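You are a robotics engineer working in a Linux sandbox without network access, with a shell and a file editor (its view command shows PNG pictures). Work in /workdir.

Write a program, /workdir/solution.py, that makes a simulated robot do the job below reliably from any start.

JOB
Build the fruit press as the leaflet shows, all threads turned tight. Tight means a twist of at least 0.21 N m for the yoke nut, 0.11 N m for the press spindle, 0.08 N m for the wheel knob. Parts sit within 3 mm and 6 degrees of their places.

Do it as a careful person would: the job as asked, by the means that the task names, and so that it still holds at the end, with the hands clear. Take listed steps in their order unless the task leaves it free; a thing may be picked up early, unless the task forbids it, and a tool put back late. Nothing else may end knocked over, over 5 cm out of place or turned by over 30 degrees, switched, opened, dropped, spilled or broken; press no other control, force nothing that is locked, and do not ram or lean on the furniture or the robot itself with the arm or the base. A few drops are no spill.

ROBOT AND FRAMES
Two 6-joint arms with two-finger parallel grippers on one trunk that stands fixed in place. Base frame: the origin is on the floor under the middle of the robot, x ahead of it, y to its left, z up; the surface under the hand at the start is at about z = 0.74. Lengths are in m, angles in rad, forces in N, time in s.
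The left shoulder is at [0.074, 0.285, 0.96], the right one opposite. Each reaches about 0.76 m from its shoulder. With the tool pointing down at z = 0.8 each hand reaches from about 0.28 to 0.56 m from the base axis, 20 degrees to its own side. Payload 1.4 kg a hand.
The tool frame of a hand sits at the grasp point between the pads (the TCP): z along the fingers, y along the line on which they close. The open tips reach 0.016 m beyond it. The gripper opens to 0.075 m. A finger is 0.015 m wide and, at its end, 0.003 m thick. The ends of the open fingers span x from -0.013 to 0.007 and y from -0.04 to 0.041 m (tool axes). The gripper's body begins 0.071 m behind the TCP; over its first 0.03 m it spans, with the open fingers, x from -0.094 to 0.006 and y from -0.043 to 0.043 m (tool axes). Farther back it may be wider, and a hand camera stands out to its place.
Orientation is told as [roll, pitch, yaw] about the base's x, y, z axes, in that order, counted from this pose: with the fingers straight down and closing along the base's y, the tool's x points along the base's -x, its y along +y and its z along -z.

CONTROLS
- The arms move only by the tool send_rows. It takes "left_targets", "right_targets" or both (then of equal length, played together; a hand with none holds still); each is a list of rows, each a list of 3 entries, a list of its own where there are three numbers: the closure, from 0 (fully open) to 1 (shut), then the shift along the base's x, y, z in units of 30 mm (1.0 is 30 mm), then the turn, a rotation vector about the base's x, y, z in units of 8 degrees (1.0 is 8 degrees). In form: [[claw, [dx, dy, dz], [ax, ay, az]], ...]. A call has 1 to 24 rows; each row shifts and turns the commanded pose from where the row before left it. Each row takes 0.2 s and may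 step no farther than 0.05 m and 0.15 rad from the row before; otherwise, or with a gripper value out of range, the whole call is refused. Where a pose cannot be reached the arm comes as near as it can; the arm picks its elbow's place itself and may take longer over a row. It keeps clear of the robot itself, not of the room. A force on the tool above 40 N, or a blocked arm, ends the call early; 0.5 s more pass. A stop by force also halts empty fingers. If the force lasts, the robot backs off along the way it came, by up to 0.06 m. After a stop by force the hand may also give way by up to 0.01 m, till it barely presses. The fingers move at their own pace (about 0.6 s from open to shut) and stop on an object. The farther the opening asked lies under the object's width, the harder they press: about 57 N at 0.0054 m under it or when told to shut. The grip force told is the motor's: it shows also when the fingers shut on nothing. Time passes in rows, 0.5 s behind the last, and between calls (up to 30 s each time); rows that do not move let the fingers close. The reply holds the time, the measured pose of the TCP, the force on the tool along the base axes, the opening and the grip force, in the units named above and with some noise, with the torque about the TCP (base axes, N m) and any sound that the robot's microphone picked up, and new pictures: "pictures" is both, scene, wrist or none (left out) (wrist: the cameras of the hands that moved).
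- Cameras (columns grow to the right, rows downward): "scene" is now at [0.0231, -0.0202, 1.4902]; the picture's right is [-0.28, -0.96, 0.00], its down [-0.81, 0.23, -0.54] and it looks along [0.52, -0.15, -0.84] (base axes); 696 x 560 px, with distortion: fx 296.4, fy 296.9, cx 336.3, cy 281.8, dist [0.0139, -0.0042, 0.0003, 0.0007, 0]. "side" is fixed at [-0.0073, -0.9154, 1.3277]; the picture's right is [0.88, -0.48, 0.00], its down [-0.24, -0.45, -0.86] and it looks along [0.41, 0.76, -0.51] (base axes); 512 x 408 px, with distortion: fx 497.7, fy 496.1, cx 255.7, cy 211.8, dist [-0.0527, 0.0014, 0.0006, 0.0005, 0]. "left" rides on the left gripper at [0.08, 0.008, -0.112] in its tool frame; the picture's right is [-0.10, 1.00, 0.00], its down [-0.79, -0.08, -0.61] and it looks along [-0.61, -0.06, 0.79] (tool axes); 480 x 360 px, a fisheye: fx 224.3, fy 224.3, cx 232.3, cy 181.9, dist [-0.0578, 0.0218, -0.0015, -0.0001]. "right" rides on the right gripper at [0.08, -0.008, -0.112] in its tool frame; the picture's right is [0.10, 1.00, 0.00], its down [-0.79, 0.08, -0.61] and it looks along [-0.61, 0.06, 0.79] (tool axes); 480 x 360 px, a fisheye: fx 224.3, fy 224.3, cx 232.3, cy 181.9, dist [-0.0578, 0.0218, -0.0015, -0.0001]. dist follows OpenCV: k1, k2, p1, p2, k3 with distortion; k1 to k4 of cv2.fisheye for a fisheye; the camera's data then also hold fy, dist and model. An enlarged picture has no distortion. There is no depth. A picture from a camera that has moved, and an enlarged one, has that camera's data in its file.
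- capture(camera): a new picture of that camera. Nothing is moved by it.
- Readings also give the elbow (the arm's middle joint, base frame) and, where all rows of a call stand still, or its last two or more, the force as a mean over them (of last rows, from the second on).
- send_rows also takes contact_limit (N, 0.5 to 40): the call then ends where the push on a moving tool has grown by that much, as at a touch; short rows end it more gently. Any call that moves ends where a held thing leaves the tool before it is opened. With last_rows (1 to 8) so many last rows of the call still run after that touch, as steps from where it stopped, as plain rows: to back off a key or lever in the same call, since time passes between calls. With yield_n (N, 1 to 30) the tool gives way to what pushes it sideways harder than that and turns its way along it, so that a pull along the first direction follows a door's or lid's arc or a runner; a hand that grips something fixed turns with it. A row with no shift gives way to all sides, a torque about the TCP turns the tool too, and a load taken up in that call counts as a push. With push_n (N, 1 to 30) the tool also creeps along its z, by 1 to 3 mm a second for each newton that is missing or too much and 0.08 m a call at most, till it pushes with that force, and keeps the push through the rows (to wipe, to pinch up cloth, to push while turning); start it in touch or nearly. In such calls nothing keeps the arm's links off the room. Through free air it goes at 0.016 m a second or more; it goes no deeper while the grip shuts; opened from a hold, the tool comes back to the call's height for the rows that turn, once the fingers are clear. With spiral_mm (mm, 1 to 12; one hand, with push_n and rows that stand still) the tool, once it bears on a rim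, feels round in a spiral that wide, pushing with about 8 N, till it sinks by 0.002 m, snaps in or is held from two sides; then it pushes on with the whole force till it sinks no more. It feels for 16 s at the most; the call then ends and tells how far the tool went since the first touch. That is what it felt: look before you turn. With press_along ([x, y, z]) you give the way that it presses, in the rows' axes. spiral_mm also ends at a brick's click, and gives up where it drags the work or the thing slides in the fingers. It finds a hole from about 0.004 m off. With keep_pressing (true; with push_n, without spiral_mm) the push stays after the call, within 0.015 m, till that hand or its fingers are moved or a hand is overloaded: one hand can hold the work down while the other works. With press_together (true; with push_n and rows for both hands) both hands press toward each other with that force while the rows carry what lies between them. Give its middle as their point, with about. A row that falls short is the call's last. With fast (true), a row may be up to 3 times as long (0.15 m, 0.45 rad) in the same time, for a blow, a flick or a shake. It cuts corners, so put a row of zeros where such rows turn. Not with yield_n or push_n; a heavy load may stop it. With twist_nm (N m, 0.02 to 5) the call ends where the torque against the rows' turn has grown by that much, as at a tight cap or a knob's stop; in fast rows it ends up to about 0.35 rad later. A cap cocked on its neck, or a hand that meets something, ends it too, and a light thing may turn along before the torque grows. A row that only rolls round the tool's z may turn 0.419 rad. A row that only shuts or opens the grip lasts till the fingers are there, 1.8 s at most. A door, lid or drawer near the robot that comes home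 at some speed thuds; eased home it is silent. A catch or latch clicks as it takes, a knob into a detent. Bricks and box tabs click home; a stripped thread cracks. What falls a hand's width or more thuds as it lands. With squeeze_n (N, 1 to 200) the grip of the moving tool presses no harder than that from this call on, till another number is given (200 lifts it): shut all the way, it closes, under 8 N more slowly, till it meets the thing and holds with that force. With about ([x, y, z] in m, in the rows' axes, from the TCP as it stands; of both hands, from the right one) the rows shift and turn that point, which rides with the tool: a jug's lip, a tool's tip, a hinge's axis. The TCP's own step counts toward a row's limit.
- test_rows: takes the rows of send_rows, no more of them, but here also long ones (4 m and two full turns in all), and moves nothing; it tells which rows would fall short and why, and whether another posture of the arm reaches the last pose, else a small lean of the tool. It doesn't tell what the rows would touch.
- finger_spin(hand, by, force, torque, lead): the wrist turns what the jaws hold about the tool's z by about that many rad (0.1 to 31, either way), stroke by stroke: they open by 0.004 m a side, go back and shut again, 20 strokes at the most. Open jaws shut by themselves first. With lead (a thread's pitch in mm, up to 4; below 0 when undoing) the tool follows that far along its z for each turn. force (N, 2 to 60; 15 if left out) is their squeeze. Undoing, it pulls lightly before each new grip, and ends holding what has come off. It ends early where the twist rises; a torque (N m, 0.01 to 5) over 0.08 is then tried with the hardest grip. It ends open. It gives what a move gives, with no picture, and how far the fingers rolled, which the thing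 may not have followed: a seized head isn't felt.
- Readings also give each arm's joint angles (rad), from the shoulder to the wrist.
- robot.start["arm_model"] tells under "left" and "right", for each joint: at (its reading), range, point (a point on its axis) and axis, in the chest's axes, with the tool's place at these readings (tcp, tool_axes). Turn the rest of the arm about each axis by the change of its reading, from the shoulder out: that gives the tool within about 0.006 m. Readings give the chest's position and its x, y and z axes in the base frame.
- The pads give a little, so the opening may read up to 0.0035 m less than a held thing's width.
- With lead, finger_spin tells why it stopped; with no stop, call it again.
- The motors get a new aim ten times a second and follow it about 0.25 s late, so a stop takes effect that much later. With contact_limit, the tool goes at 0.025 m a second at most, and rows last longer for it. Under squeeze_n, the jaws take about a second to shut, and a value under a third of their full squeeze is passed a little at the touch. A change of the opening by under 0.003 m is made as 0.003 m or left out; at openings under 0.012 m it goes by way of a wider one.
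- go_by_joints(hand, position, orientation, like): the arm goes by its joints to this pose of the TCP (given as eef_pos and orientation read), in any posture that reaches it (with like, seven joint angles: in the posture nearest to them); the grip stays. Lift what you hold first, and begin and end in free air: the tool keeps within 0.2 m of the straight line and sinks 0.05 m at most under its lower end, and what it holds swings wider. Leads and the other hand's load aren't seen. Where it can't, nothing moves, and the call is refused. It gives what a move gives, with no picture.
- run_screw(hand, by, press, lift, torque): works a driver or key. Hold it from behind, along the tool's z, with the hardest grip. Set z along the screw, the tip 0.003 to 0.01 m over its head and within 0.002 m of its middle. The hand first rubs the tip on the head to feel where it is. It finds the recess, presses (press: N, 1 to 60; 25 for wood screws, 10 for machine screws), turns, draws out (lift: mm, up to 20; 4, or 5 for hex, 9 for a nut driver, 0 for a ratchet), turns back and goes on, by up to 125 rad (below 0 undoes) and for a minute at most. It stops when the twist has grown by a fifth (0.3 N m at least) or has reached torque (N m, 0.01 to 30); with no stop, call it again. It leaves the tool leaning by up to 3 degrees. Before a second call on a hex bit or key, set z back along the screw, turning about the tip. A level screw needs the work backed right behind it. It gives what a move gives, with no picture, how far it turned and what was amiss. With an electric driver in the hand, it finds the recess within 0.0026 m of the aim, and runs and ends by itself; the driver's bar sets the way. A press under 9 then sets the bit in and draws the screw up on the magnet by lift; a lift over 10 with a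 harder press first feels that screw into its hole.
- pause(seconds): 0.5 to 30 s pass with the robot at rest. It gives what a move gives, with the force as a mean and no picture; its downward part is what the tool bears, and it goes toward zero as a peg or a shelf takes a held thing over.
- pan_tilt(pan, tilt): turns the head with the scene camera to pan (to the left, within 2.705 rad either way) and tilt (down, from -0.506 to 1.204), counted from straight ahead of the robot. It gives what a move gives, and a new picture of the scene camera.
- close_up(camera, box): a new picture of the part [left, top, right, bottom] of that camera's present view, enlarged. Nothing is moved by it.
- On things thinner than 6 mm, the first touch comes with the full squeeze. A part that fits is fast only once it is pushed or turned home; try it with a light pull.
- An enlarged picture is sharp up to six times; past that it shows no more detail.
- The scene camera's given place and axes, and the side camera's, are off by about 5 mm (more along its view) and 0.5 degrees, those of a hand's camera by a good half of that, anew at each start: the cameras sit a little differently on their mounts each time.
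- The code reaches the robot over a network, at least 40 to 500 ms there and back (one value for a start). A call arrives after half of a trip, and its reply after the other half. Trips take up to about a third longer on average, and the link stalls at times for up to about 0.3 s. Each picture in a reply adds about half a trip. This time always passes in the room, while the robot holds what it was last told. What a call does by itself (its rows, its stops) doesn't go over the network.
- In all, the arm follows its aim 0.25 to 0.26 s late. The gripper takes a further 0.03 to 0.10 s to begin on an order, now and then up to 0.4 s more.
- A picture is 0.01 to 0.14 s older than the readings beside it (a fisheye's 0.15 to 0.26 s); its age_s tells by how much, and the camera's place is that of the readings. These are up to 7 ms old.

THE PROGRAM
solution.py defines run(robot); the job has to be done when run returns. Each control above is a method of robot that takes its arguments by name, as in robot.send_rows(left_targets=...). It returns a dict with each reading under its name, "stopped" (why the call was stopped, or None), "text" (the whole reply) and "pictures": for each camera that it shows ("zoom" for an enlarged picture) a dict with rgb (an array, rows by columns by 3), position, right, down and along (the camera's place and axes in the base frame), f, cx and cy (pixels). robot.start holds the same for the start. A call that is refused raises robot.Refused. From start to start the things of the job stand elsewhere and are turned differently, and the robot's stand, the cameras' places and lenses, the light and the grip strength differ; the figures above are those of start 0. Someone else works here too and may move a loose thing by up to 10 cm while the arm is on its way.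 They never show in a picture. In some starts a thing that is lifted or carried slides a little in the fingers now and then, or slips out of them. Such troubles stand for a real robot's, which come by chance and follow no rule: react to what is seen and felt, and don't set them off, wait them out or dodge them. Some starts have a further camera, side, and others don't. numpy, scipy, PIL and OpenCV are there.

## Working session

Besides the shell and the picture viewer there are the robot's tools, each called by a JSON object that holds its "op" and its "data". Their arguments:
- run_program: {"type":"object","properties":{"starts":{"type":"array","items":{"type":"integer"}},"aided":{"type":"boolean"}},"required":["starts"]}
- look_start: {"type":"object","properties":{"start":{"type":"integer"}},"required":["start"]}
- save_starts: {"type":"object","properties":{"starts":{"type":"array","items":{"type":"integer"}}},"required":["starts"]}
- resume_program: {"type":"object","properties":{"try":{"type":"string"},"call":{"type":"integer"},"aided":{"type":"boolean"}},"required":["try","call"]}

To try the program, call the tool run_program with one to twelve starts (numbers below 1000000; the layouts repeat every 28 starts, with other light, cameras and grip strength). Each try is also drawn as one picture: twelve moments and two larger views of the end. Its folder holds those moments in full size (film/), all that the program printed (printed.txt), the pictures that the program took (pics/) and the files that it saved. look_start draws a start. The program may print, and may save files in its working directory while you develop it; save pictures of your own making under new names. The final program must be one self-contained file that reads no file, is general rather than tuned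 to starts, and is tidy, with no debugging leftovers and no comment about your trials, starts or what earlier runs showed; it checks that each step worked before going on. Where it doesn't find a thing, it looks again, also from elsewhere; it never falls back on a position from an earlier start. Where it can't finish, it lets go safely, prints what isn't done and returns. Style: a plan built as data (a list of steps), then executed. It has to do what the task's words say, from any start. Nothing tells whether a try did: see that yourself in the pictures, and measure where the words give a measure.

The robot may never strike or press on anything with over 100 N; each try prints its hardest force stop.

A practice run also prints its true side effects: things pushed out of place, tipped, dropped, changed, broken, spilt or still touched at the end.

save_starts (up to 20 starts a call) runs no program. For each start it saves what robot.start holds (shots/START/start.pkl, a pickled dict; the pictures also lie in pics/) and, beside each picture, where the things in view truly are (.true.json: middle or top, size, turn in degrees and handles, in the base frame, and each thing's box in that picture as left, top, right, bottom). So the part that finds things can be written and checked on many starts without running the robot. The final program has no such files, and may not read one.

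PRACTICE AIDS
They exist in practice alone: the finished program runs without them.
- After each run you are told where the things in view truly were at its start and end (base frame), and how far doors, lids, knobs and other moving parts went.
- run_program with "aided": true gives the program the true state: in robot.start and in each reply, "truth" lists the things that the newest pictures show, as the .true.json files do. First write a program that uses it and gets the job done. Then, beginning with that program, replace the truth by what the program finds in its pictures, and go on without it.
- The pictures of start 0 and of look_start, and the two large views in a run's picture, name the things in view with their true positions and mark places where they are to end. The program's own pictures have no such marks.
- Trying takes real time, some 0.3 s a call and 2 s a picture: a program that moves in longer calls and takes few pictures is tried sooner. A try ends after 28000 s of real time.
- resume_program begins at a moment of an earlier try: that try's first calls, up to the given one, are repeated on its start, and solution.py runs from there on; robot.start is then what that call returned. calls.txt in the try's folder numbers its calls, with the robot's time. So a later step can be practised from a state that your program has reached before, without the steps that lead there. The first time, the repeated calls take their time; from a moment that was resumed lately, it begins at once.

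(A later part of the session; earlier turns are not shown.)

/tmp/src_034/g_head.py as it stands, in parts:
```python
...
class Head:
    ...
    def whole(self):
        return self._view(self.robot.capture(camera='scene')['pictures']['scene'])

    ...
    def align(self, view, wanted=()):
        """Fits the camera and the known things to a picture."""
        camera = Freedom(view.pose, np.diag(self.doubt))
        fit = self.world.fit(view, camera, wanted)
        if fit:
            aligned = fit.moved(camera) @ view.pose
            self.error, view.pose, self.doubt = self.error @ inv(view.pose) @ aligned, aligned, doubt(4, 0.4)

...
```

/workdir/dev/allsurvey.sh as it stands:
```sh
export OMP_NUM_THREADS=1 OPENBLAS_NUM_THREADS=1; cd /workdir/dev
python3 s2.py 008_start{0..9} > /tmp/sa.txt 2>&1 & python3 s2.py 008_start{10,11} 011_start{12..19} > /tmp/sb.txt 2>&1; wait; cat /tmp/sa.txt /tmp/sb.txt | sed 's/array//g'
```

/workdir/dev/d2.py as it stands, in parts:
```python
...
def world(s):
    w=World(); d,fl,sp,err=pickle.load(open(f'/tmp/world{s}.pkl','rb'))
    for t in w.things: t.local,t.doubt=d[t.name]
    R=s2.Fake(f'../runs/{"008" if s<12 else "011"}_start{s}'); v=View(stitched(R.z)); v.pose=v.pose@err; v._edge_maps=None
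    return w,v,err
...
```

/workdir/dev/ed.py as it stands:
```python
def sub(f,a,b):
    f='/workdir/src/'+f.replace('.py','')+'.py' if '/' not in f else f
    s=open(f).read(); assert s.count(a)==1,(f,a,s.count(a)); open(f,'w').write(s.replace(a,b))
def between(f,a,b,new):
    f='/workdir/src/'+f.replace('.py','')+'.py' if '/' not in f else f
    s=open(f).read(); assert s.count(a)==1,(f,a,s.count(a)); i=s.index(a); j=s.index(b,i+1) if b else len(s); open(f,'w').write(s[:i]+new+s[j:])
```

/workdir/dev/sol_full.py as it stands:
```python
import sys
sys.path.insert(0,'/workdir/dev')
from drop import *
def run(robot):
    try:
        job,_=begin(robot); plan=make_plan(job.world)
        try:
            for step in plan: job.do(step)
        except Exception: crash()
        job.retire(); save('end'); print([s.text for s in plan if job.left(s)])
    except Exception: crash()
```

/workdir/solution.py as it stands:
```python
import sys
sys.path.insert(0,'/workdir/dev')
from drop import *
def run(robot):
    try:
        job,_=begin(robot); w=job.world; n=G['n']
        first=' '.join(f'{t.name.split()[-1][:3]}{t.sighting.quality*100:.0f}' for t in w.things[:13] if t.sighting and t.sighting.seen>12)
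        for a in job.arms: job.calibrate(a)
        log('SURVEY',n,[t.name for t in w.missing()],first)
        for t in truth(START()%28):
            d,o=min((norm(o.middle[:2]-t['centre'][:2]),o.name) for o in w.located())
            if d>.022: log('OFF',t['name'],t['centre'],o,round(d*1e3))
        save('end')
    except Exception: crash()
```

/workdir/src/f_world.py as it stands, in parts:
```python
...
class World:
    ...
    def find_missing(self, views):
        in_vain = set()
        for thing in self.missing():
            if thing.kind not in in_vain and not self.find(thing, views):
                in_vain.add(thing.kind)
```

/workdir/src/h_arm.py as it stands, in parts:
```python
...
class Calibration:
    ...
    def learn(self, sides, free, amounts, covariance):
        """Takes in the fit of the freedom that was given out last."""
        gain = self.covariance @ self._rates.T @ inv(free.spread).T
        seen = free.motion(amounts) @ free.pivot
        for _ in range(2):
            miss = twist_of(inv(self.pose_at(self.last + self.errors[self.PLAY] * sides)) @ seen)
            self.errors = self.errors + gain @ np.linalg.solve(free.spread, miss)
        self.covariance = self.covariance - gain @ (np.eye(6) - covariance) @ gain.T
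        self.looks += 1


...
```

```bash
cd /workdir; cat src/j_job.py
```

```text
# ---------------------------------------------------------------- doing the steps

class Missing(Failed):
    """A thing is not where it was thought to be."""

    def __init__(self, thing):
        super().__init__(f'the {thing.name} is not where it was')
        self.thing = thing


class Job:
    PARKED = {'left': np.array([-0.35, -0.3, 0.97, 1.37, 0, 0]), 'right': np.array([0, -0.3, 0.97, 1.37, 0, 0])}
    HOLD_DOUBTS = (doubt((1.5, 0.5, 0.3), (1, 2, 1)), doubt((1.5, 0.7, 3), (2, 6, 2)))      # as taken; after a slide
    HOVER, PRESS, TUG, MOST_MISHAPS = 5 * MM, 3 * MM, 12 * MM, 6
    TORQUE_MARGIN, WRIST_FRICTION = 1.5, 0.1
    PROBES = [(0, 0), (0, 0)] + [radius * heading(2.4 * k)[:2] for k, radius in enumerate(np.sqrt(np.linspace(0.5, 6, 22)))]

    def __init__(self, robot):
        self.world, self.arms = World(), [Arm(robot, hand) for hand in HANDS]
        self.head, self.planner = Head(robot, self.world), Planner(self.world, self.arms)
        self.base_near = False

    # ---- getting about

    def go(self, arm, T, opening, exact):
        for _ in range(4):
            with contextlib.suppress(FellShort):
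                if route := self.planner.route(arm, T, opening):
                    up, across, down = route
                    if up:
                        arm.follow(up)
                    if opening:
                        arm.set_opening(opening)
                    arm.way_out = down[0]
                    return arm.arrive(across + down[:-1], T) if exact else arm.follow(across + down, exact=False)
                if arm.way_out is None:
                    break
                arm.back_out()
        raise Failed(f'the {arm.hand} arm finds no clear way')

    def travel(self, arm, T, opening=None):
        for other in self.arms:
            if other is not arm:
                self.park(other)
        self.go(arm, T, opening, True)

    def park(self, arm):
        if not arm.parked:
            self.go(arm, arm.calibration.pose_at(self.PARKED[arm.hand]), None, False)
            arm.parked = True

    # ---- looking

    def look(self, arm, wanted=(), points=None, half=100):
        """Takes a picture with the hand's camera and learns from it where the hand, its load and the things are."""
        view = arm.picture(points, half)
        camera = arm.calibration.freedom(arm.motors, arm.sides)
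        view.pose, view.screens = arm.pose @ arm.mount, arm.screens()
        if arm.held:
            self.find_load(arm, view)
            view.screens.append(Item(arm.held.kind.shape, arm.pose @ arm.hold, rides=True))
        fit = self.world.fit(view, camera, wanted)
        if fit:
            mine = fit.columns[camera]
            arm.calibration.learn(arm.sides, camera, fit.amounts[mine], fit.covariance[mine, mine])
            moved, view.pose = arm.pose @ arm.mount @ inv(view.pose), arm.pose @ arm.mount
            for item in view.screens:
                item.pose = moved @ item.pose
        return view

    def find_load(self, arm, view):
        """Measures how the thing in the hand lies there."""
        if arm.emptied:
            raise Blocked(f'the {arm.held.name} has slipped out of the {arm.hand} hand')
        kind, bar = arm.held.kind, 0.0
        pivot = arm.pose @ pose(PAD, ry(np.arctan2(arm.hold[0, 2], arm.hold[2, 2])))
        sight_line = apply(inv(pivot), view.pose[:3, 3])
        ways = np.eye(6)                # it shifts across the line of sight, along the closing line, and downward
        ways[:3, 0], ways[:3, 2] = np.cross([0, 1, 0], sight_line) / norm(sight_line), pivot[2, :3] * [1, 0, 1]
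        for slid, hold in enumerate((arm.first_hold, arm.hold)):
            spread = (ways * self.HOLD_DOUBTS[slid])[:, :5 if kind is STAVE else 6]
            item = Item(kind.shape, arm.pose @ hold, (Freedom(pivot, spread),))
            fit = Fit(view, [item], None, view.screens)
            in_view = fit.count()
            fit.search()
            if item.fits and item.weakest > bar and item.seen > 0.75 * in_view and np.abs(fit.amounts).max() < 3.3:
                arm.hold = inv(arm.pose) @ fit.pose_of(item)
                arm.first_hold = arm.hold if slid else arm.first_hold
                if item.weakest > 0.58:
                    return
            bar = min(item.weakest, 0.5) + 0.12

    def sight(self, arm, thing, points):
        """A look that has to show the thing, or something that rests on it. In the rack, a stave may show faintly."""
        def shows(points, share):
            for link in thing.stack:
                link.loosen(share)
            view = self.look(arm, thing.stack, points)
            if thing.doubt[5] > 20 * DEG:
                self.world.find_turn(thing, view)
            if thing.kind.flips and thing.trace is not None and not thing.support:
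                self.world.find_side(thing, view)
            return (any(other.shown for other in self.world.things if thing in other.stack)
                    or share > 1 and thing.support is self.world.rack and thing.support.shown and not thing.absent)
        if not (shows(points, 0.4) or shows(points, 1.5) or (shows(None, 3) and shows(points, 0.4))):
            raise Missing(thing)

    def calibrate(self, arm):
        """Looks at the things on the arm's side from a few places, which shows the errors of its joints."""
        if arm.calibration.looks >= 2:
            return
        near = sorted(self.world.located(), key=lambda thing: norm(thing.middle - SHOULDER[arm.hand]))
        middle = np.mean([thing.middle for thing in near[:4]] + [self.world.base.middle] * 3, 0)
        for side in (0, 0.9, -0.9, 0.4, -0.4):
            T = self.planner.outlook(arm, middle, side)
            if T is not None and arm.calibration.looks < 3:
                self.travel(arm, T, 0.07)
                if not arm.mount_known:
                    arm.find_fingers()
                self.look(arm)
        if arm.calibration.looks < 2:
            raise Failed(f'the {arm.hand} camera does not show the parts')

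    def prepare(self):
        for arm in self.arms:
            arm.find_fingers()
            arm.follow(np.linspace(arm.joints, self.PARKED[arm.hand], 14)[1:], exact=False)
            arm.parked = True
        self.head.survey()
        self.search()
        if not self.world.base.located:
            raise Failed('the press base cannot be found')

    def search(self, views=()):
        """Looks with the hands' cameras for what is missing: from all sides where it got lost, and then around."""
        world, views = self.world, list(views)
        traces = [thing.trace for thing in world.missing() if thing.trace is not None]
        middles = traces or [thing.middle for thing in world.located()]
        grid = sorted((point for point in ground_grid(0.15) if point[0] > 0.15
                       and any(norm(point[:2] - middle[:2]) < 0.25 for middle in middles)),
                      key=lambda point: min([norm(point - trace) for trace in traces], default=point[0]))
        for side, point in [(side, None) for side in (0, 1.2, -1.2, 0.6) if traces] + [(0, point) for point in grid]:
            if not world.missing():
                return
            if point is None:
                point = np.r_[np.mean([thing.trace for thing in world.missing() if thing.trace is not None] or traces, 0)[:2],
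                              TABLE_Z + 0.02]
            side += self.planner.whim * self.planner.chance.uniform(-0.3, 0.3)
            arm = next((arm for arm in sorted(self.arms, key=lambda arm: norm(point - SHOULDER[arm.hand]))
                        if self.planner.outlook(arm, point, side) is not None), None)
            if arm:
                with contextlib.suppress(Failed):
                    self.calibrate(arm)
                    self.travel(arm, self.planner.outlook(arm, point, side), 0.07)
                    self.look(arm)
                    views.append(self.look(arm, (), point[None], 135))
                    world.find_missing(views[:1] + views[1:][-3:])

    def find_again(self, suspect=None):
        """Checks the loose things and the one that a hand has missed, and looks for all that are not where they were.

        One that shows nowhere else is taken to be in its place still, unless it may have fallen over."""
        for arm in self.arms:
            self.park(arm)
        view, gone = self.head.check(suspect.stack if suspect else ())
        gone |= {suspect} if suspect and suspect.astray else set()
        before = [(thing, thing.support, thing.local) for thing in gone if not thing.astray]
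        for thing, middle in [(thing, thing.middle) for thing in gone]:
            thing.lose(middle)
        self.world.find_missing([view])
        self.search([view])
        for thing, support, local in before:
            if thing.local is None and not (support is self.world.rack and thing.absent):
                thing.support, thing.local, thing.astray = support, local, False

    # ---- taking and putting

    def close_in(self, thing, grasp):
        """Brings the open fingers to a thing; gives the pose aimed at, or None where it lies too unlike what was planned."""
        arm, hold = grasp.arm, inv(grasp.pose) @ thing.pose
        self.calibrate(arm)

        def over(height):
            return raised(thing.pose @ inv(hold), height)
        terrain = self.world.terrain()
        high = self.planner.headroom(arm, over(0), grasp.opening, terrain)
        wide, narrow = (self.planner.rise(apply(over(0), hand_clouds(grasp.opening)[0]), terrain, margin) for margin in (15, 6))
        low = min(wide - 5 * MM, max(high, narrow))
        self.travel(arm, over(max(low, high)), grasp.opening)
        self.look(arm)
        for _ in range(3):
            self.sight(arm, thing, np.vstack([apply(thing.pose, thing.kind.shape.skin[::5]), arm.pose[:3, 3]]))
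            change = twist_of(inv(grasp.pose) @ over(0))
            if norm(change[:3]) > 15 * MM or norm(change[3:]) > 7 * DEG or joint_room(arm.joints_for(over(0))) < -0.01:
                return None
            miss = arm.miss(over(low))
            arm.settle(over(low), 0.3 * grasp.gap)
            if miss < 2 * grasp.gap:
                break
        arm.follow(arm.straight(over(0), 8 * MM), still=1)
        arm.resume(0.5)
        arm.settle(over(0), 3 * MM)
        if arm.miss(over(0)) > 4.5 * MM:
            raise Blocked(f'the fingers do not get around the {thing.name}')
        return over(0)

    def reach_for(self, thing, grasp):
        """Shuts the fingers on a thing; gives its pose in the hand, or None as close_in does."""
        arm, T = grasp.arm, self.close_in(thing, grasp)
        if T is None:
            return None
        arm.jaws(0)
        aside = apply(inv(arm.pose) @ T, PAD) - PAD
        if not -4.5 * MM < arm.opening - grasp.width < 2.5 * MM:
            arm.jaws(grasp.opening)
            raise Missing(thing)
        return shifted(inv(T) @ thing.pose, aside * [1, 0, 1])

    def rake(self, thing, hook, shift):
        """Sets the shut fingers behind an edge of a thing and draws it over the table."""
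        arm, T = hook.arm, self.close_in(thing, hook)
        if T is not None:
            arm.follow(arm.straight(shifted(T, shift), 5 * MM), lead=arm.lead_for(arm.joints, -UP), still=1)
            moved = (arm.pose[:3, 3] - T[:3, 3]) * [1, 1, 0]
            thing.put(shifted(thing.pose, moved * (1 - hook.gap / norm(shift))), None, ON_TABLE)
            thing.loosen(3)
            self.let_go(thing, hook)

    def caught(self, arm, T):
        """Whether something holds the load, with the hand at T, against a light tug to and fro along the line of sight."""
        ends = []
        for side in (-1, 1, 0):
            arm.follow(arm.straight(shifted(T, side * self.TUG * heading(yaw_of(T))), 4 * MM), still=1)
            ends.append(arm.pose[:2, 3])
        return norm(ends[1] - ends[0]) < self.TUG

    def put(self, thing, move):
        """Sets the thing in the hand down in its place, feeling it through each gate on the way, and lets go."""
        arm, grasp, place, shape = move.give.arm, move.give, move.place, thing.kind.shape
        rise = self.planner.rise(apply(place.entry, shape.skin), self.world.terrain())
        gates = [(gate, play) for gate, play in place.gates if gate < rise] or [(0, 5 * MM)]
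        deepest = max(7 * MM, 0.14 * norm(shape.skin[:, :2], axis=1).max())

        def over(height, aside=(0, 0)):
            return self.planner.holding(arm, shifted(place.entry @ move.fold, np.r_[aside, height]), grasp)

        def height():
            return (arm.pose @ arm.hold)[2, 3] - place.entry[2, 3]

        def look(height):
            points = apply(place.entry @ move.fold, shape.skin[::5])
            points = np.vstack([points + UP * height, points, apply(arm.pose @ arm.hold, shape.skin[::5])])
            points = np.vstack([points[points[:, 2] < points[:, 2].min() + height + 0.03], arm.pose[:3, 3]])
            if place.support:
                self.sight(arm, place.support.stack[0], points)
            else:
                self.look(arm, (), points)

        def enter(gate, play):
            depth = min(deepest, gate + self.PRESS)
            for attempt, probe in enumerate(self.PROBES):
                aside = np.array(probe) * min(play, 1.2 * MM)
                if attempt % 3 == 0 and (play < 3 * MM or attempt):
                    arm.settle(over(gate + self.HOVER), 2 * MM)
                    look(gate + self.HOVER)
                arm.come_down(over(gate - depth, aside), depth + 9 * MM)
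                if gate < 2 * MM or height() < gate - min(depth - 3.5 * MM, gate / 2):
                    return aside
            raise Failed(f'the {thing.name} does not go in')

        top = gates[0][0] + self.HOVER
        high = max(top, self.planner.headroom(arm, over(0), arm.opening, self.world.terrain()))
        self.travel(arm, over(high))
        for _ in range(4):
            look(height())
            aside = [enter(gate, play) for gate, play in gates][-1]
            for press in (self.PRESS, 3 * self.PRESS):
                if height() > MM or press == self.PRESS:
                    arm.follow(arm.straight(over(-press, aside), 4 * MM), still=1)
            is_down = height() < (2.5 * MM if place.support else 9 * MM)
            if is_down and (not place.thread or gates[0][0] > 0.01 or self.caught(arm, over(-self.PRESS, aside))):
                break
            arm.lift(top + self.HOVER + 3 * self.PRESS, 5 * MM)
        else:
            raise Failed(f'the {thing.name} does not go all the way down')
        T = turned_about(place.entry @ move.fold, place.entry[:3, 3], yaw_of(arm.pose @ arm.hold @ inv(place.entry @ move.fold))
                         ) if place.thread else place.pose @ move.fold
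        thing.put(T, place.support, place.slack)
        thing.astray = False
        if thing.kind is SPINDLE and not grasp.firm:
            thing.forget_turn()
        hold, arm.held = arm.hold, None
        if place.thread and tilt_of(grasp.pose) < 25 * DEG:
            self.tighten(thing, place, grasp, T @ inv(hold))
        else:
            self.let_go(thing, grasp)

    def tighten(self, thing, place, grasp, start):
        try:
            self.screw(thing, place, grasp, start)
        finally:
            self.let_go(thing, grasp)

    def screw(self, thing, place, grasp, start):
        """Turns a thing down its thread till it is tight. The hand holds it at start, and turns back between strokes."""
        arm, thread, axis, first = grasp.arm, place.thread, place.pose[:3, 3], thing.pose
        sweep, travel, flat = self.planner.sweep(arm, start, axis, -1), first[2, 3] - axis[2], np.pi / 3
        angle = behind = 0.0        # how far the hand is turned, and how much farther the thing is

        def sunk(angle):
            return np.clip((angle + behind - np.pi) / (2 * np.pi) * thread.pitch, 0, max(travel, 0))

        def hand_at(angle, lift=0.0):
            return raised(turned_about(start, axis, -angle), lift - sunk(angle))

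        def arc(to, step, lift):
            angles = np.linspace(angle, to, int(abs(to - angle) / step) + 2)[1:]
            return list(arm.joints_for(np.array([hand_at(between, lift) for between in angles])))

        snug = False
        while behind < (travel / thread.pitch + 4) * 2 * np.pi:
            before, free = angle, behind > 0 and travel - sunk(sweep) > thread.pitch + MM
            path = arc(min(sweep, angle + 0.5), 0.05, 0) if snug else arc(
                sweep, 0.41 if free else 0.145, -self.PRESS * (behind < 2 * np.pi))
            try:
                arm.follow(path, exact=False, jaws=0, fast=bool(free),
                           twist_nm=self.TORQUE_MARGIN * thread.torque + self.WRIST_FRICTION)
                stopped = False
            except Blocked:
                stopped = True
            angle = wrap(yaw_of(start @ inv(arm.pose)) - np.pi / 2) + np.pi / 2
            thing.put(raised(turned_about(first, axis, -angle - behind), -sunk(angle)), place.support, place.slack)
            if arm.opening < grasp.width - 5 * MM:
                raise Blocked(f'the fingers have lost the {thing.name}')
            if snug and stopped and angle - before < 0.3:
                thing.tight = True
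                thing.forget_turn()
                return
            snug, back = stopped, flat * ((angle + 0.15) // flat)
            if back > 0 and angle > sweep - 0.5:
                start = raised(start, grasp.pose[2, 3] - start[2, 3])
                path = arc(angle - back, 0.41, 6 * MM)
                angle, behind = angle - back, behind + back
                arm.follow([*path[:-1], *arm.descent(hand_at(angle), 6 * MM)], exact=False, jaws=grasp.opening, fast=True, still=1)
                arm.settle(hand_at(angle), 3 * MM)
        raise Failed(f'the {thing.name} does not get tight')

    def let_go(self, thing, grasp):
        """Opens the hand, lifts it off the thing and looks at that."""
        arm = grasp.arm
        arm.relax()
        arm.jaws(grasp.opening)
        arm.lift(self.planner.rise(apply(arm.pose, hand_clouds(arm.opening)[0]), self.world.terrain(), 15))
        self.sight(arm, thing, apply(thing.pose, thing.kind.shape.skin[::5]))

    def carry(self, thing, move):
        """Makes a move. Where the thing cannot be put in its place, it goes back to where it came from."""
        arm, width = move.take.arm, move.take.width
        hold = self.reach_for(thing, move.take)
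        if hold is None:
            return
        origin = next((home for home in self.world.homes(thing) if self.sits(thing, home)), Place(thing.support, thing.local))
        arm.held, arm.held_width, arm.hold, arm.first_hold, thing.local = thing, width, hold, hold, None
        thing.bound, thing.tight = move.place, False
        try:
            self.put(thing, move)
        except Failed:
            if arm.held and not arm.emptied and tilt_of(origin.pose) < 5 * DEG:
                self.put(thing, Move(move.take, move.take, origin, 0))
            raise

    def go_on_screwing(self, thing, place):
        grasp = self.planner.turning_grasp(thing)
        hold = self.reach_for(thing, grasp)
        if hold is not None:
            self.tighten(thing, place, grasp, thing.pose @ inv(hold))

    # ---- the base

    def bring_base_near(self):
        """One move toward having the base where the hands reach over it."""
        base = self.world.base
        for goal, in_way in self.planner.sites():
            grasp = self.planner.pull(goal, in_way)
            if grasp and not in_way:
                return self.pull(grasp, goal[:3, 3] - base.pose[:3, 3])
            way = [(BASE.shape, blend(base.pose, goal, share)) for share in np.linspace(0, 1, 7)]
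            if move := grasp and self.planner.move_aside(in_way[0], way, goal[:3, 3]):
                return self.carry(in_way[0], move)
        self.base_near = True

    def pull(self, grasp, shift):
        """Drags the base by its rim, with a pull that grows till it follows."""
        arm, base = grasp.arm, self.world.base
        if self.reach_for(base, grasp) is None:
            return
        start, before, way, force, done = arm.pose, base.pose, shift / norm(shift), 4.0, 0.0
        with contextlib.suppress(Blocked):
            for _ in range(40):
                aim = min(done + 0.015, norm(shift))
                joints = arm.joints_for(shifted(start, way * aim))
                arm.follow([joints], lead=arm.lead_for(joints, way * force + UP * 4), still=1)
                moved = arm.pose[:3, 3] - start[:3, 3]
                base.put(shifted(before, moved * [1, 1, 0]), None, ON_TABLE)
                done = moved @ way
                force += (aim - done - 2 * MM) * 130
                if done > norm(shift) - 5 * MM or force > 25 or moved[2] > 3.5 * MM:
                    break
        base.loosen(2)
        self.let_go(base, grasp)
        if (base.pose - before)[:3, 3] @ way < 0.3 * norm(shift):
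            raise Blocked('the press base does not follow')

    # ---- the steps

    def sits(self, thing, place):
        if not thing.located or thing.support is not place.support:
            return False
        off = inv(place.local) @ thing.local
        askew = abs(wrap(yaw_of(off), 2 * np.pi / thing.kind.folds)) if thing.kind.looks and not place.thread else 0
        return norm(off[:3, 3] * [1, 1, 0.7 if place.thread else 1]) < 2.8 * MM and max(tilt_of(off), askew) < 5.5 * DEG

    @staticmethod
    def on_thread(thing, place):
        if not (place.thread and thing.support is place.support):
            return False
        off = inv(place.local) @ thing.local
        return norm(off[:2, 3]) < 4 * MM and off[2, 3] < place.thread.travel + 2 * MM

    def left(self, step):
        """The things of a step that are not yet as it wants them."""
        if not step.places:
            return [] if self.base_near else step.things
        return [thing for thing in step.things
                if not any(self.sits(thing, place) and (thing.tight or not place.thread) for place in step.places)]

    def advance(self, thing, step):
        """Makes the next move that brings a thing on."""
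        if not thing.located:
            raise Missing(thing)
        free = [place for place in step.places if not any(
            self.sits(other, place) or self.on_thread(other, place) for other in step.things if other is not thing)]
        started = [place for place in free if self.on_thread(thing, place)]
        rivals = [other for other in self.left(step) if other.located and other is not thing and not other.astray
                  and not any(self.on_thread(other, place) for place in step.places)]
        if not step.places:
            self.bring_base_near()
        elif started:
            self.go_on_screwing(thing, started[0])
        elif move := self.planner.move(thing, free, rivals):
            self.carry(thing, move)
        else:
            self.rake(thing, *self.planner.rake(thing))

    def empty_hands(self):
        """Lowers what a hand still holds onto whatever is under it, and lets go."""
        for arm in self.arms:
            if arm.held:
                thing, terrain = arm.held, self.world.terrain()
                if not arm.emptied:
                    with contextlib.suppress(Failed):
                        drop = terrain.above(apply(arm.pose, arm.cloud()), 1).min()
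                        arm.follow(arm.straight(raised(arm.pose, -max(drop, 0)), 8 * MM), still=1)
                thing.lose(apply(arm.pose @ arm.hold, thing.kind.shape.centre))
                arm.held = None
                arm.relax()
                arm.jaws(arm.held_width + 8 * MM)
                arm.lift(0.04)

    def recover(self, mishap):
        """Gets the hands empty and finds out where the things are that the mishap has put in doubt."""
        self.empty_hands()
        if isinstance(mishap, Missing) and mishap.thing.located:
            self.find_again(mishap.thing)
        elif isinstance(mishap, Missing):
            self.world.suspect_elsewhere(mishap.thing.stack[0])
            self.find_again()
        elif any(thing.trace is not None for thing in self.world.missing()):
            self.find_again()

    def do(self, step):
        """Does a step, and goes on till it has seen it done. A thing that gives trouble waits for the others."""
        order = sorted(step.things, key=lambda thing: norm(thing.middle - self.world.base.middle) if thing.located else 1)
        mishaps, mishap, thing = dict.fromkeys(order, 0), None, order[0]
        for _ in range(14 + 6 * len(order)):
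            try:
                if mishap:
                    self.recover(mishap)
                mishap, left = None, self.left(step)
                if not left:
                    return
                thing = min(left, key=lambda thing: (mishaps[thing] + self.world.buried(thing), order.index(thing)))
                self.planner.whim = min(0.7 * mishaps[thing], 2.5)
                self.advance(thing, step)
            except Failed as trouble:
                mishap = trouble
                mishaps[thing] += 1
                self.base_near |= mishaps[thing] > 3        # it will have to do where it stands
                if mishaps[thing] > self.MOST_MISHAPS:
                    raise
        raise Failed(f'too many attempts to {step.text}')

    def retire(self):
        """Gets the hands empty and clear."""
        for action in (self.empty_hands, *(lambda arm=arm: self.park(arm) for arm in self.arms)):
            with contextlib.suppress(Failed, self.head.robot.Refused):
                action()
```

```bash
cd /workdir/dev; export OMP_NUM_THREADS=1 OPENBLAS_NUM_THREADS=1; cat > e_.py <<'E'
from ed import *
sub('g_head','''        self.world.find_missing([view])
        self.align(view)
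        whole.pose''','''        for _ in range(2):
            self.world.find_missing([view])
            self.align(view)
        whole.pose''')
E
python3 e_.py; sh allsurvey.sh | cut -c1-150; cd ..; cp dev/sol_full.py solution.py; rm -rf /tmp/src_037; cp -r src /tmp/src_037; cat dev/lib.py | head -20; cat dev/drop.py | cut -c1-200
```

```text
0 9 missing [] base87 rack85 siev71 hoop85 bloc92 yoke91 hold87 whee67 cap94 nut84 nut78 knob85 spin53 err 10.0
1 8 missing [] base87 rack84 siev76 hoop82 bloc93 yoke94 hold88 whee71 cap84 nut79 nut80 knob86 spin51 err 11.0
2 8 missing [] base89 rack81 siev78 hoop85 bloc92 yoke94 hold92 whee68 cap90 nut87 nut81 knob88 spin55 err 11.0
3 8 missing [] base85 rack86 siev69 hoop85 bloc92 yoke92 hold86 whee68 cap91 nut87 nut86 knob88 spin56 err 10.0
4 8 missing [] base88 rack86 siev76 hoop87 bloc92 yoke94 hold89 whee71 cap92 nut85 nut84 knob85 spin49 err 11.0
5 8 missing [] base87 rack85 siev82 hoop80 bloc89 yoke94 hold87 whee70 cap86 nut82 nut77 knob81 spin45 err 10.0
6 8 missing [] base89 rack85 siev76 hoop83 bloc93 yoke91 hold86 whee71 cap91 nut77 nut77 knob88 spin49 err 10.0
7 8 missing ['thrust cap', 'second nut', 'knob'] base89 rack85 siev79 hoop85 bloc92 yoke91 hold89 whee73 nut84 spin50 err 10.0
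8 8 missing [] base89 rack86 siev78 hoop86 bloc92 yoke95 hold95 whee72 cap93 nut78 nut80 knob85 spin57 err 10.0
9 8 missing [] base88 rack82 siev83 hoop85 bloc90 yoke94 hold90 whee74 cap88 nut82 nut77 knob69 spin51 err 10.0
10 9 missing [] base87 rack85 siev76 hoop84 bloc90 yoke93 hold90 whee69 cap83 nut83 nut79 knob84 spin46 err 10.0
11 8 missing [] base88 rack87 siev77 hoop84 bloc92 yoke91 hold88 whee73 cap94 nut83 nut85 knob86 spin51 err 11.0
12 11 missing ['hand wheel'] base88 rack88 siev79 hoop82 bloc89 yoke90 hold90 cap92 nut81 nut78 knob87 spin50 err 8.0
13 10 missing [] base88 rack85 siev81 hoop87 bloc91 yoke93 hold88 whee75 cap91 nut81 nut79 knob82 spin45 err 10.0
14 9 missing [] base84 rack87 siev69 hoop85 bloc93 yoke93 hold90 whee67 cap91 nut83 nut83 knob88 spin54 err 10.0
15 10 missing [] base86 rack84 siev80 hoop83 bloc92 yoke92 hold88 whee70 cap90 nut80 nut81 knob84 spin47 err 10.0
16 8 missing [] base88 rack87 siev75 hoop84 bloc92 yoke91 hold85 whee72 cap90 nut85 nut86 knob85 spin46 err 11.0
17 9 missing [] base87 rack85 siev77 hoop81 bloc91 yoke92 hold90 whee75 cap87 nut76 nut79 knob82 spin53 err 10.0
18 10 missing [] base87 rack85 siev79 hoop76 bloc90 yoke92 hold89 whee76 cap91 nut83 nut78 knob85 spin56 err 10.0
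19 10 missing [] base88 rack86 siev73 hoop87 bloc93 yoke95 hold86 whee74 cap90 nut83 nut80 knob88 spin54 err 10.0
import sys,glob,json,pickle,time,os
for _f in sorted(glob.glob('/workdir/src/*.py')): exec(compile(open(_f).read(),_f,'exec'))
np.set_printoptions(precision=4,suppress=True,linewidth=170)
U=np.r_[[1000]*3,[57.3]*3]
def loadpic(path):
    if path.endswith('.png'): path=path[:-4]
    p=json.load(open(path+'.json')); p['rgb']=cv2.imread(path+'.png')[...,::-1].copy(); return p
def draw(F,k=2,gamma=0.7,im=None):
    if im is None: im=cv2.resize((255*(F.view.rgb[...,::-1]/255.)**gamma).astype('uint8'),None,fx=k,fy=k,interpolation=cv2.INTER_CUBIC)
    if len(getattr(F,'owner',[])):
        px=F.view.project(F._points()[0]); hits=F.hits if len(getattr(F,'hits',[]))==len(px) else np.zeros(len(px))
        for u,h in zip(px,hits):
            cv2.circle(im,tuple(int(v) for v in ((u+.5)*k-.5)*16),12,(0,255,0) if h>.5 else (0,0,255),-1,cv2.LINE_AA,4)
    return im
def truth(s): 
    out={}
    for f in glob.glob(f'/workdir/shots/{s}/pics/*.true.json'):
        t=json.load(open(f)); 
        for x in (t if isinstance(t,list) else t['things']): out[x['name'],tuple(x['centre'])]=x
    return list(out.values())
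# dev only: lets a carried thing go after some rows, to practise finding it
from wrap import *
send0=Arm._send
def send(a,rows,**k):
    n=G.get('drop')
    if n is None or not a.held: return send0(a,rows,**k)
    if n>=len(rows): G['drop']=n-len(rows); return send0(a,rows,**k)
    G['drop']=None; c=1-(a.held_width+5*MM)/WIDEST
    try: send0(a,rows[:n]+[[c]+r[1:] for r in rows[n:n+2]]+[[1,[0,0,0],[0,0,0]]]*3,**k)
    except Blocked: pass
    a.resume(1.0); a.unladen_aim=a.aim; a.take(a.robot.pause(seconds=1)); log('NOTE dropped',a.held.name,'from',fmt((apply(a.pose@a.hold,a.held.kind.shape.centre)-UP*TABLE_Z)*1e3,0))
    raise Blocked('dropped')
Arm._send=send
def bfind(w,views):
    if w.spare is None: return
    os.makedirs('finds',exist_ok=True)
    vs=[(dict(rgb=cv2.imencode('.png',view.rgb)[1],f=view.focal[0],fy=view.focal[1],cx=view.centre[0],cy=view.centre[1],model=view.model,dist=view.dist,position=view.pose[:3,3],right=view.pose[:3,0],d
    save('',vs,f"finds/{G['n']:04d}.pkl")
hook(World,'find_missing',bfind)
def show_truth(robot,p):
    t=robot._r.capture(camera='scene').get('truth') or []; G['n']+=1
    t=sorted([x for x in t if 'centre' in x],key=lambda x:norm(np.array(x['centre'][:2])-p[:2]))[:6]
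    for x in t: log('TRUTH',{k:v for k,v in x.items() if k!='box'})
```

{"op": "run_program", "data": {"starts": [31,39,41,44]}}

```text
start 31: the program ran to its end; ended at 1576 s after 748 calls; force stops 0; side effects: none; picture: runs/037_start31/film.png
truly, at the start (base frame, m): press base middle [0.52, -0.077, 0.826], turned -108.0 degrees; sieve base middle [0.502, 0.156, 0.749], turned -109.0 degrees; beech stave middle [0.323, -0.235, 0.786], turned -17.0 degrees; beech stave middle [0.307, -0.288, 0.786], turned -17.0 degrees; beech stave middle [0.291, -0.341, 0.786], turned -17.0 degrees; beech stave middle [0.275, -0.393, 0.786], turned -17.0 degrees; beech stave middle [0.259, -0.446, 0.786], turned -17.0 degrees; beech stave middle [0.376, -0.252, 0.786], turned -17.0 degrees; beech stave middle [0.36, -0.304, 0.786], turned -17.0 degrees; beech stave middle [0.344, -0.357, 0.786], turned -17.0 degrees; beech stave middle [0.328, -0.41, 0.786], turned -17.0 degrees; beech stave middle [0.313, -0.462, 0.786], turned -17.0 degrees; top hoop middle [0.753, 0.199, 0.747], turned -138.0 degrees; press block middle [0.579, -0.389, 0.782], turned 125.0 degrees; thrust cap middle [0.341, -0.133, 0.748], turned -67.0 degrees; press yoke middle [0.425, -0.323, 0.752], turned -106.0 degrees
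truly, at the end (base frame, m): press base middle [0.374, -0.079, 0.826], turned -109.0 degrees; sieve base middle [0.386, -0.084, 0.771], turned -145.0 degrees; beech stave middle [0.372, -0.036, 0.803], turned -73.0 degrees; beech stave middle [0.436, -0.085, 0.803], turned -1.0 degrees; beech stave middle [0.345, -0.112, 0.803], turned 35.0 degrees; beech stave middle [0.4, -0.131, 0.803], turned 107.0 degrees; beech stave middle [0.336, -0.082, 0.803], turned 179.0 degrees; beech stave middle [0.402, -0.037, 0.803], turned -109.0 degrees; beech stave middle [0.347, -0.054, 0.803], turned -37.0 degrees; beech stave middle [0.427, -0.055, 0.803], turned -145.0 degrees; beech stave middle [0.369, -0.13, 0.803], turned 71.0 degrees; beech stave middle [0.425, -0.114, 0.803], turned 143.0 degrees; top hoop middle [0.387, -0.085, 0.836], turned 179.0 degrees; press block middle [0.386, -0.083, 0.807], turned 168.0 degrees; thrust cap middle [0.385, -0.083, 0.844], turned -23.0 degrees; press yoke middle [0.385, -0.084, 0.894], turned -109.0 degrees
[]

start 39: the program ran to its end; ended at 12 s after 10 calls; force stops 0; side effects: none; picture: runs/037_start39/film.png
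truly, at the start (base frame, m): press base middle [0.603, -0.13, 0.826], turned -92.0 degrees; sieve base middle [0.567, 0.084, 0.749], turned -103.0 degrees; beech stave middle [0.358, -0.34, 0.786], turned -4.0 degrees; beech stave middle [0.354, -0.395, 0.786], turned -4.0 degrees; beech stave middle [0.35, -0.45, 0.786], turned -4.0 degrees; beech stave middle [0.346, -0.505, 0.786], turned -4.0 degrees; beech stave middle [0.342, -0.56, 0.786], turned -4.0 degrees; beech stave middle [0.414, -0.344, 0.786], turned -4.0 degrees; beech stave middle [0.41, -0.399, 0.786], turned -4.0 degrees; beech stave middle [0.406, -0.454, 0.786], turned -4.0 degrees; beech stave middle [0.402, -0.509, 0.786], turned -4.0 degrees; beech stave middle [0.398, -0.564, 0.786], turned -4.0 degrees; top hoop middle [0.714, 0.063, 0.747], turned -109.0 degrees; press block middle [0.655, -0.385, 0.782], turned 81.0 degrees; thrust cap middle [0.431, -0.209, 0.748], turned -122.0 degrees; press yoke middle [0.472, -0.423, 0.752], turned -107.0 degrees
truly, at the end (base frame, m): press base middle [0.603, -0.13, 0.826], turned -92.0 degrees; sieve base middle [0.567, 0.084, 0.749], turned -103.0 degrees; beech stave middle [0.358, -0.34, 0.786], turned -4.0 degrees; beech stave middle [0.354, -0.395, 0.786], turned -4.0 degrees; beech stave middle [0.35, -0.45, 0.786], turned -4.0 degrees; beech stave middle [0.346, -0.505, 0.786], turned -4.0 degrees; beech stave middle [0.342, -0.56, 0.786], turned -4.0 degrees; beech stave middle [0.414, -0.344, 0.786], turned -4.0 degrees; beech stave middle [0.41, -0.399, 0.786], turned -4.0 degrees; beech stave middle [0.406, -0.454, 0.786], turned -4.0 degrees; beech stave middle [0.402, -0.509, 0.786], turned -4.0 degrees; beech stave middle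 [0.398, -0.564, 0.786], turned -4.0 degrees; top hoop middle [0.714, 0.063, 0.747], turned -109.0 degrees; press block middle [0.655, -0.385, 0.782], turned 81.0 degrees; thrust cap middle [0.431, -0.209, 0.748], turned -122.0 degrees; press yoke middle [0.472, -0.423, 0.752], turned -107.0 degrees
[10] TypeError: 'NoneType' object is not subscriptable

start 41: the program ran to its end; ended at 1892 s after 849 calls; force stops 0; side effects: none; picture: runs/037_start41/film.png
truly, at the start (base frame, m): press base middle [0.57, -0.081, 0.826], turned -109.0 degrees; sieve base middle [0.518, 0.142, 0.749], turned 167.0 degrees; beech stave middle [0.362, -0.262, 0.786], turned -19.0 degrees; beech stave middle [0.344, -0.314, 0.786], turned -19.0 degrees; beech stave middle [0.327, -0.367, 0.786], turned -19.0 degrees; beech stave middle [0.309, -0.419, 0.786], turned -19.0 degrees; beech stave middle [0.292, -0.471, 0.786], turned -19.0 degrees; beech stave middle [0.415, -0.28, 0.786], turned -19.0 degrees; beech stave middle [0.397, -0.332, 0.786], turned -19.0 degrees; beech stave middle [0.38, -0.384, 0.786], turned -19.0 degrees; beech stave middle [0.362, -0.437, 0.786], turned -19.0 degrees; beech stave middle [0.345, -0.489, 0.786], turned -19.0 degrees; top hoop middle [0.721, 0.105, 0.747], turned -112.0 degrees; press block middle [0.658, -0.298, 0.782], turned 24.0 degrees; thrust cap middle [0.405, -0.169, 0.748], turned -102.0 degrees; press yoke middle [0.479, -0.345, 0.752], turned -99.0 degrees
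truly, at the end (base frame, m): press base middle [0.399, -0.106, 0.826], turned -111.0 degrees; sieve base middle [0.412, -0.112, 0.771], turned 105.0 degrees; beech stave middle [0.399, -0.064, 0.803], turned -75.0 degrees; beech stave middle [0.373, -0.081, 0.803], turned -39.0 degrees; beech stave middle [0.37, -0.139, 0.803], turned 33.0 degrees; beech stave middle [0.461, -0.115, 0.803], turned -3.0 degrees; beech stave middle [0.394, -0.159, 0.803], turned 69.0 degrees; beech stave middle [0.45, -0.144, 0.803], turned -39.0 degrees; beech stave middle [0.43, -0.066, 0.803], turned -111.0 degrees; beech stave middle [0.453, -0.085, 0.803], turned -147.0 degrees; beech stave middle [0.362, -0.109, 0.803], turned 177.0 degrees; beech stave middle [0.424, -0.16, 0.803], turned 105.0 degrees; top hoop middle [0.413, -0.113, 0.836], turned -147.0 degrees; press block middle [0.412, -0.113, 0.807], turned 45.0 degrees; thrust cap middle [0.411, -0.113, 0.844], turned -80.0 degrees; press yoke middle [0.411, -0.11, 0.894], turned -112.0 degrees
[]

start 44: the program ran to its end; ended at 2116 s after 898 calls; force stops 0; side effects: none; picture: runs/037_start44/film.png
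truly, at the start (base frame, m): press base middle [0.586, -0.108, 0.826], turned -108.0 degrees; sieve base middle [0.563, 0.124, 0.749], turned -20.0 degrees; beech stave middle [0.376, -0.312, 0.786], turned -25.0 degrees; beech stave middle [0.352, -0.362, 0.786], turned -25.0 degrees; beech stave middle [0.329, -0.412, 0.786], turned -25.0 degrees; beech stave middle [0.306, -0.462, 0.786], turned -25.0 degrees; beech stave middle [0.282, -0.512, 0.786], turned -25.0 degrees; beech stave middle [0.426, -0.336, 0.786], turned -25.0 degrees; beech stave middle [0.403, -0.386, 0.786], turned -25.0 degrees; beech stave middle [0.38, -0.436, 0.786], turned -25.0 degrees; beech stave middle [0.356, -0.485, 0.786], turned -25.0 degrees; beech stave middle [0.333, -0.535, 0.786], turned -25.0 degrees; top hoop middle [0.758, 0.175, 0.747], turned 96.0 degrees; press block middle [0.657, -0.411, 0.782], turned -163.0 degrees; thrust cap middle [0.37, -0.224, 0.748], turned -138.0 degrees; press yoke middle [0.473, -0.372, 0.752], turned -109.0 degrees
truly, at the end (base frame, m): press base middle [0.418, -0.143, 0.826], turned -110.0 degrees; sieve base middle [0.428, -0.147, 0.771], turned -74.0 degrees; beech stave middle [0.414, -0.1, 0.803], turned -74.0 degrees; beech stave middle [0.469, -0.12, 0.803], turned -145.0 degrees; beech stave middle [0.378, -0.146, 0.803], turned -1.0 degrees; beech stave middle [0.387, -0.176, 0.803], turned -145.0 degrees; beech stave middle [0.389, -0.117, 0.803], turned 142.0 degrees; beech stave middle [0.478, -0.149, 0.803], turned -1.0 degrees; beech stave middle [0.445, -0.101, 0.803], turned -110.0 degrees; beech stave middle [0.468, -0.178, 0.803], turned -37.0 degrees; beech stave middle [0.411, -0.194, 0.803], turned 70.0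 degrees; beech stave middle [0.442, -0.195, 0.803], turned 106.0 degrees; top hoop middle [0.428, -0.146, 0.836], turned 107.0 degrees; press block middle [0.429, -0.147, 0.807], turned -111.0 degrees; thrust cap middle [0.428, -0.147, 0.844], turned -115.0 degrees; press yoke middle [0.429, -0.148, 0.894], turned -109.0 degrees
[]
```

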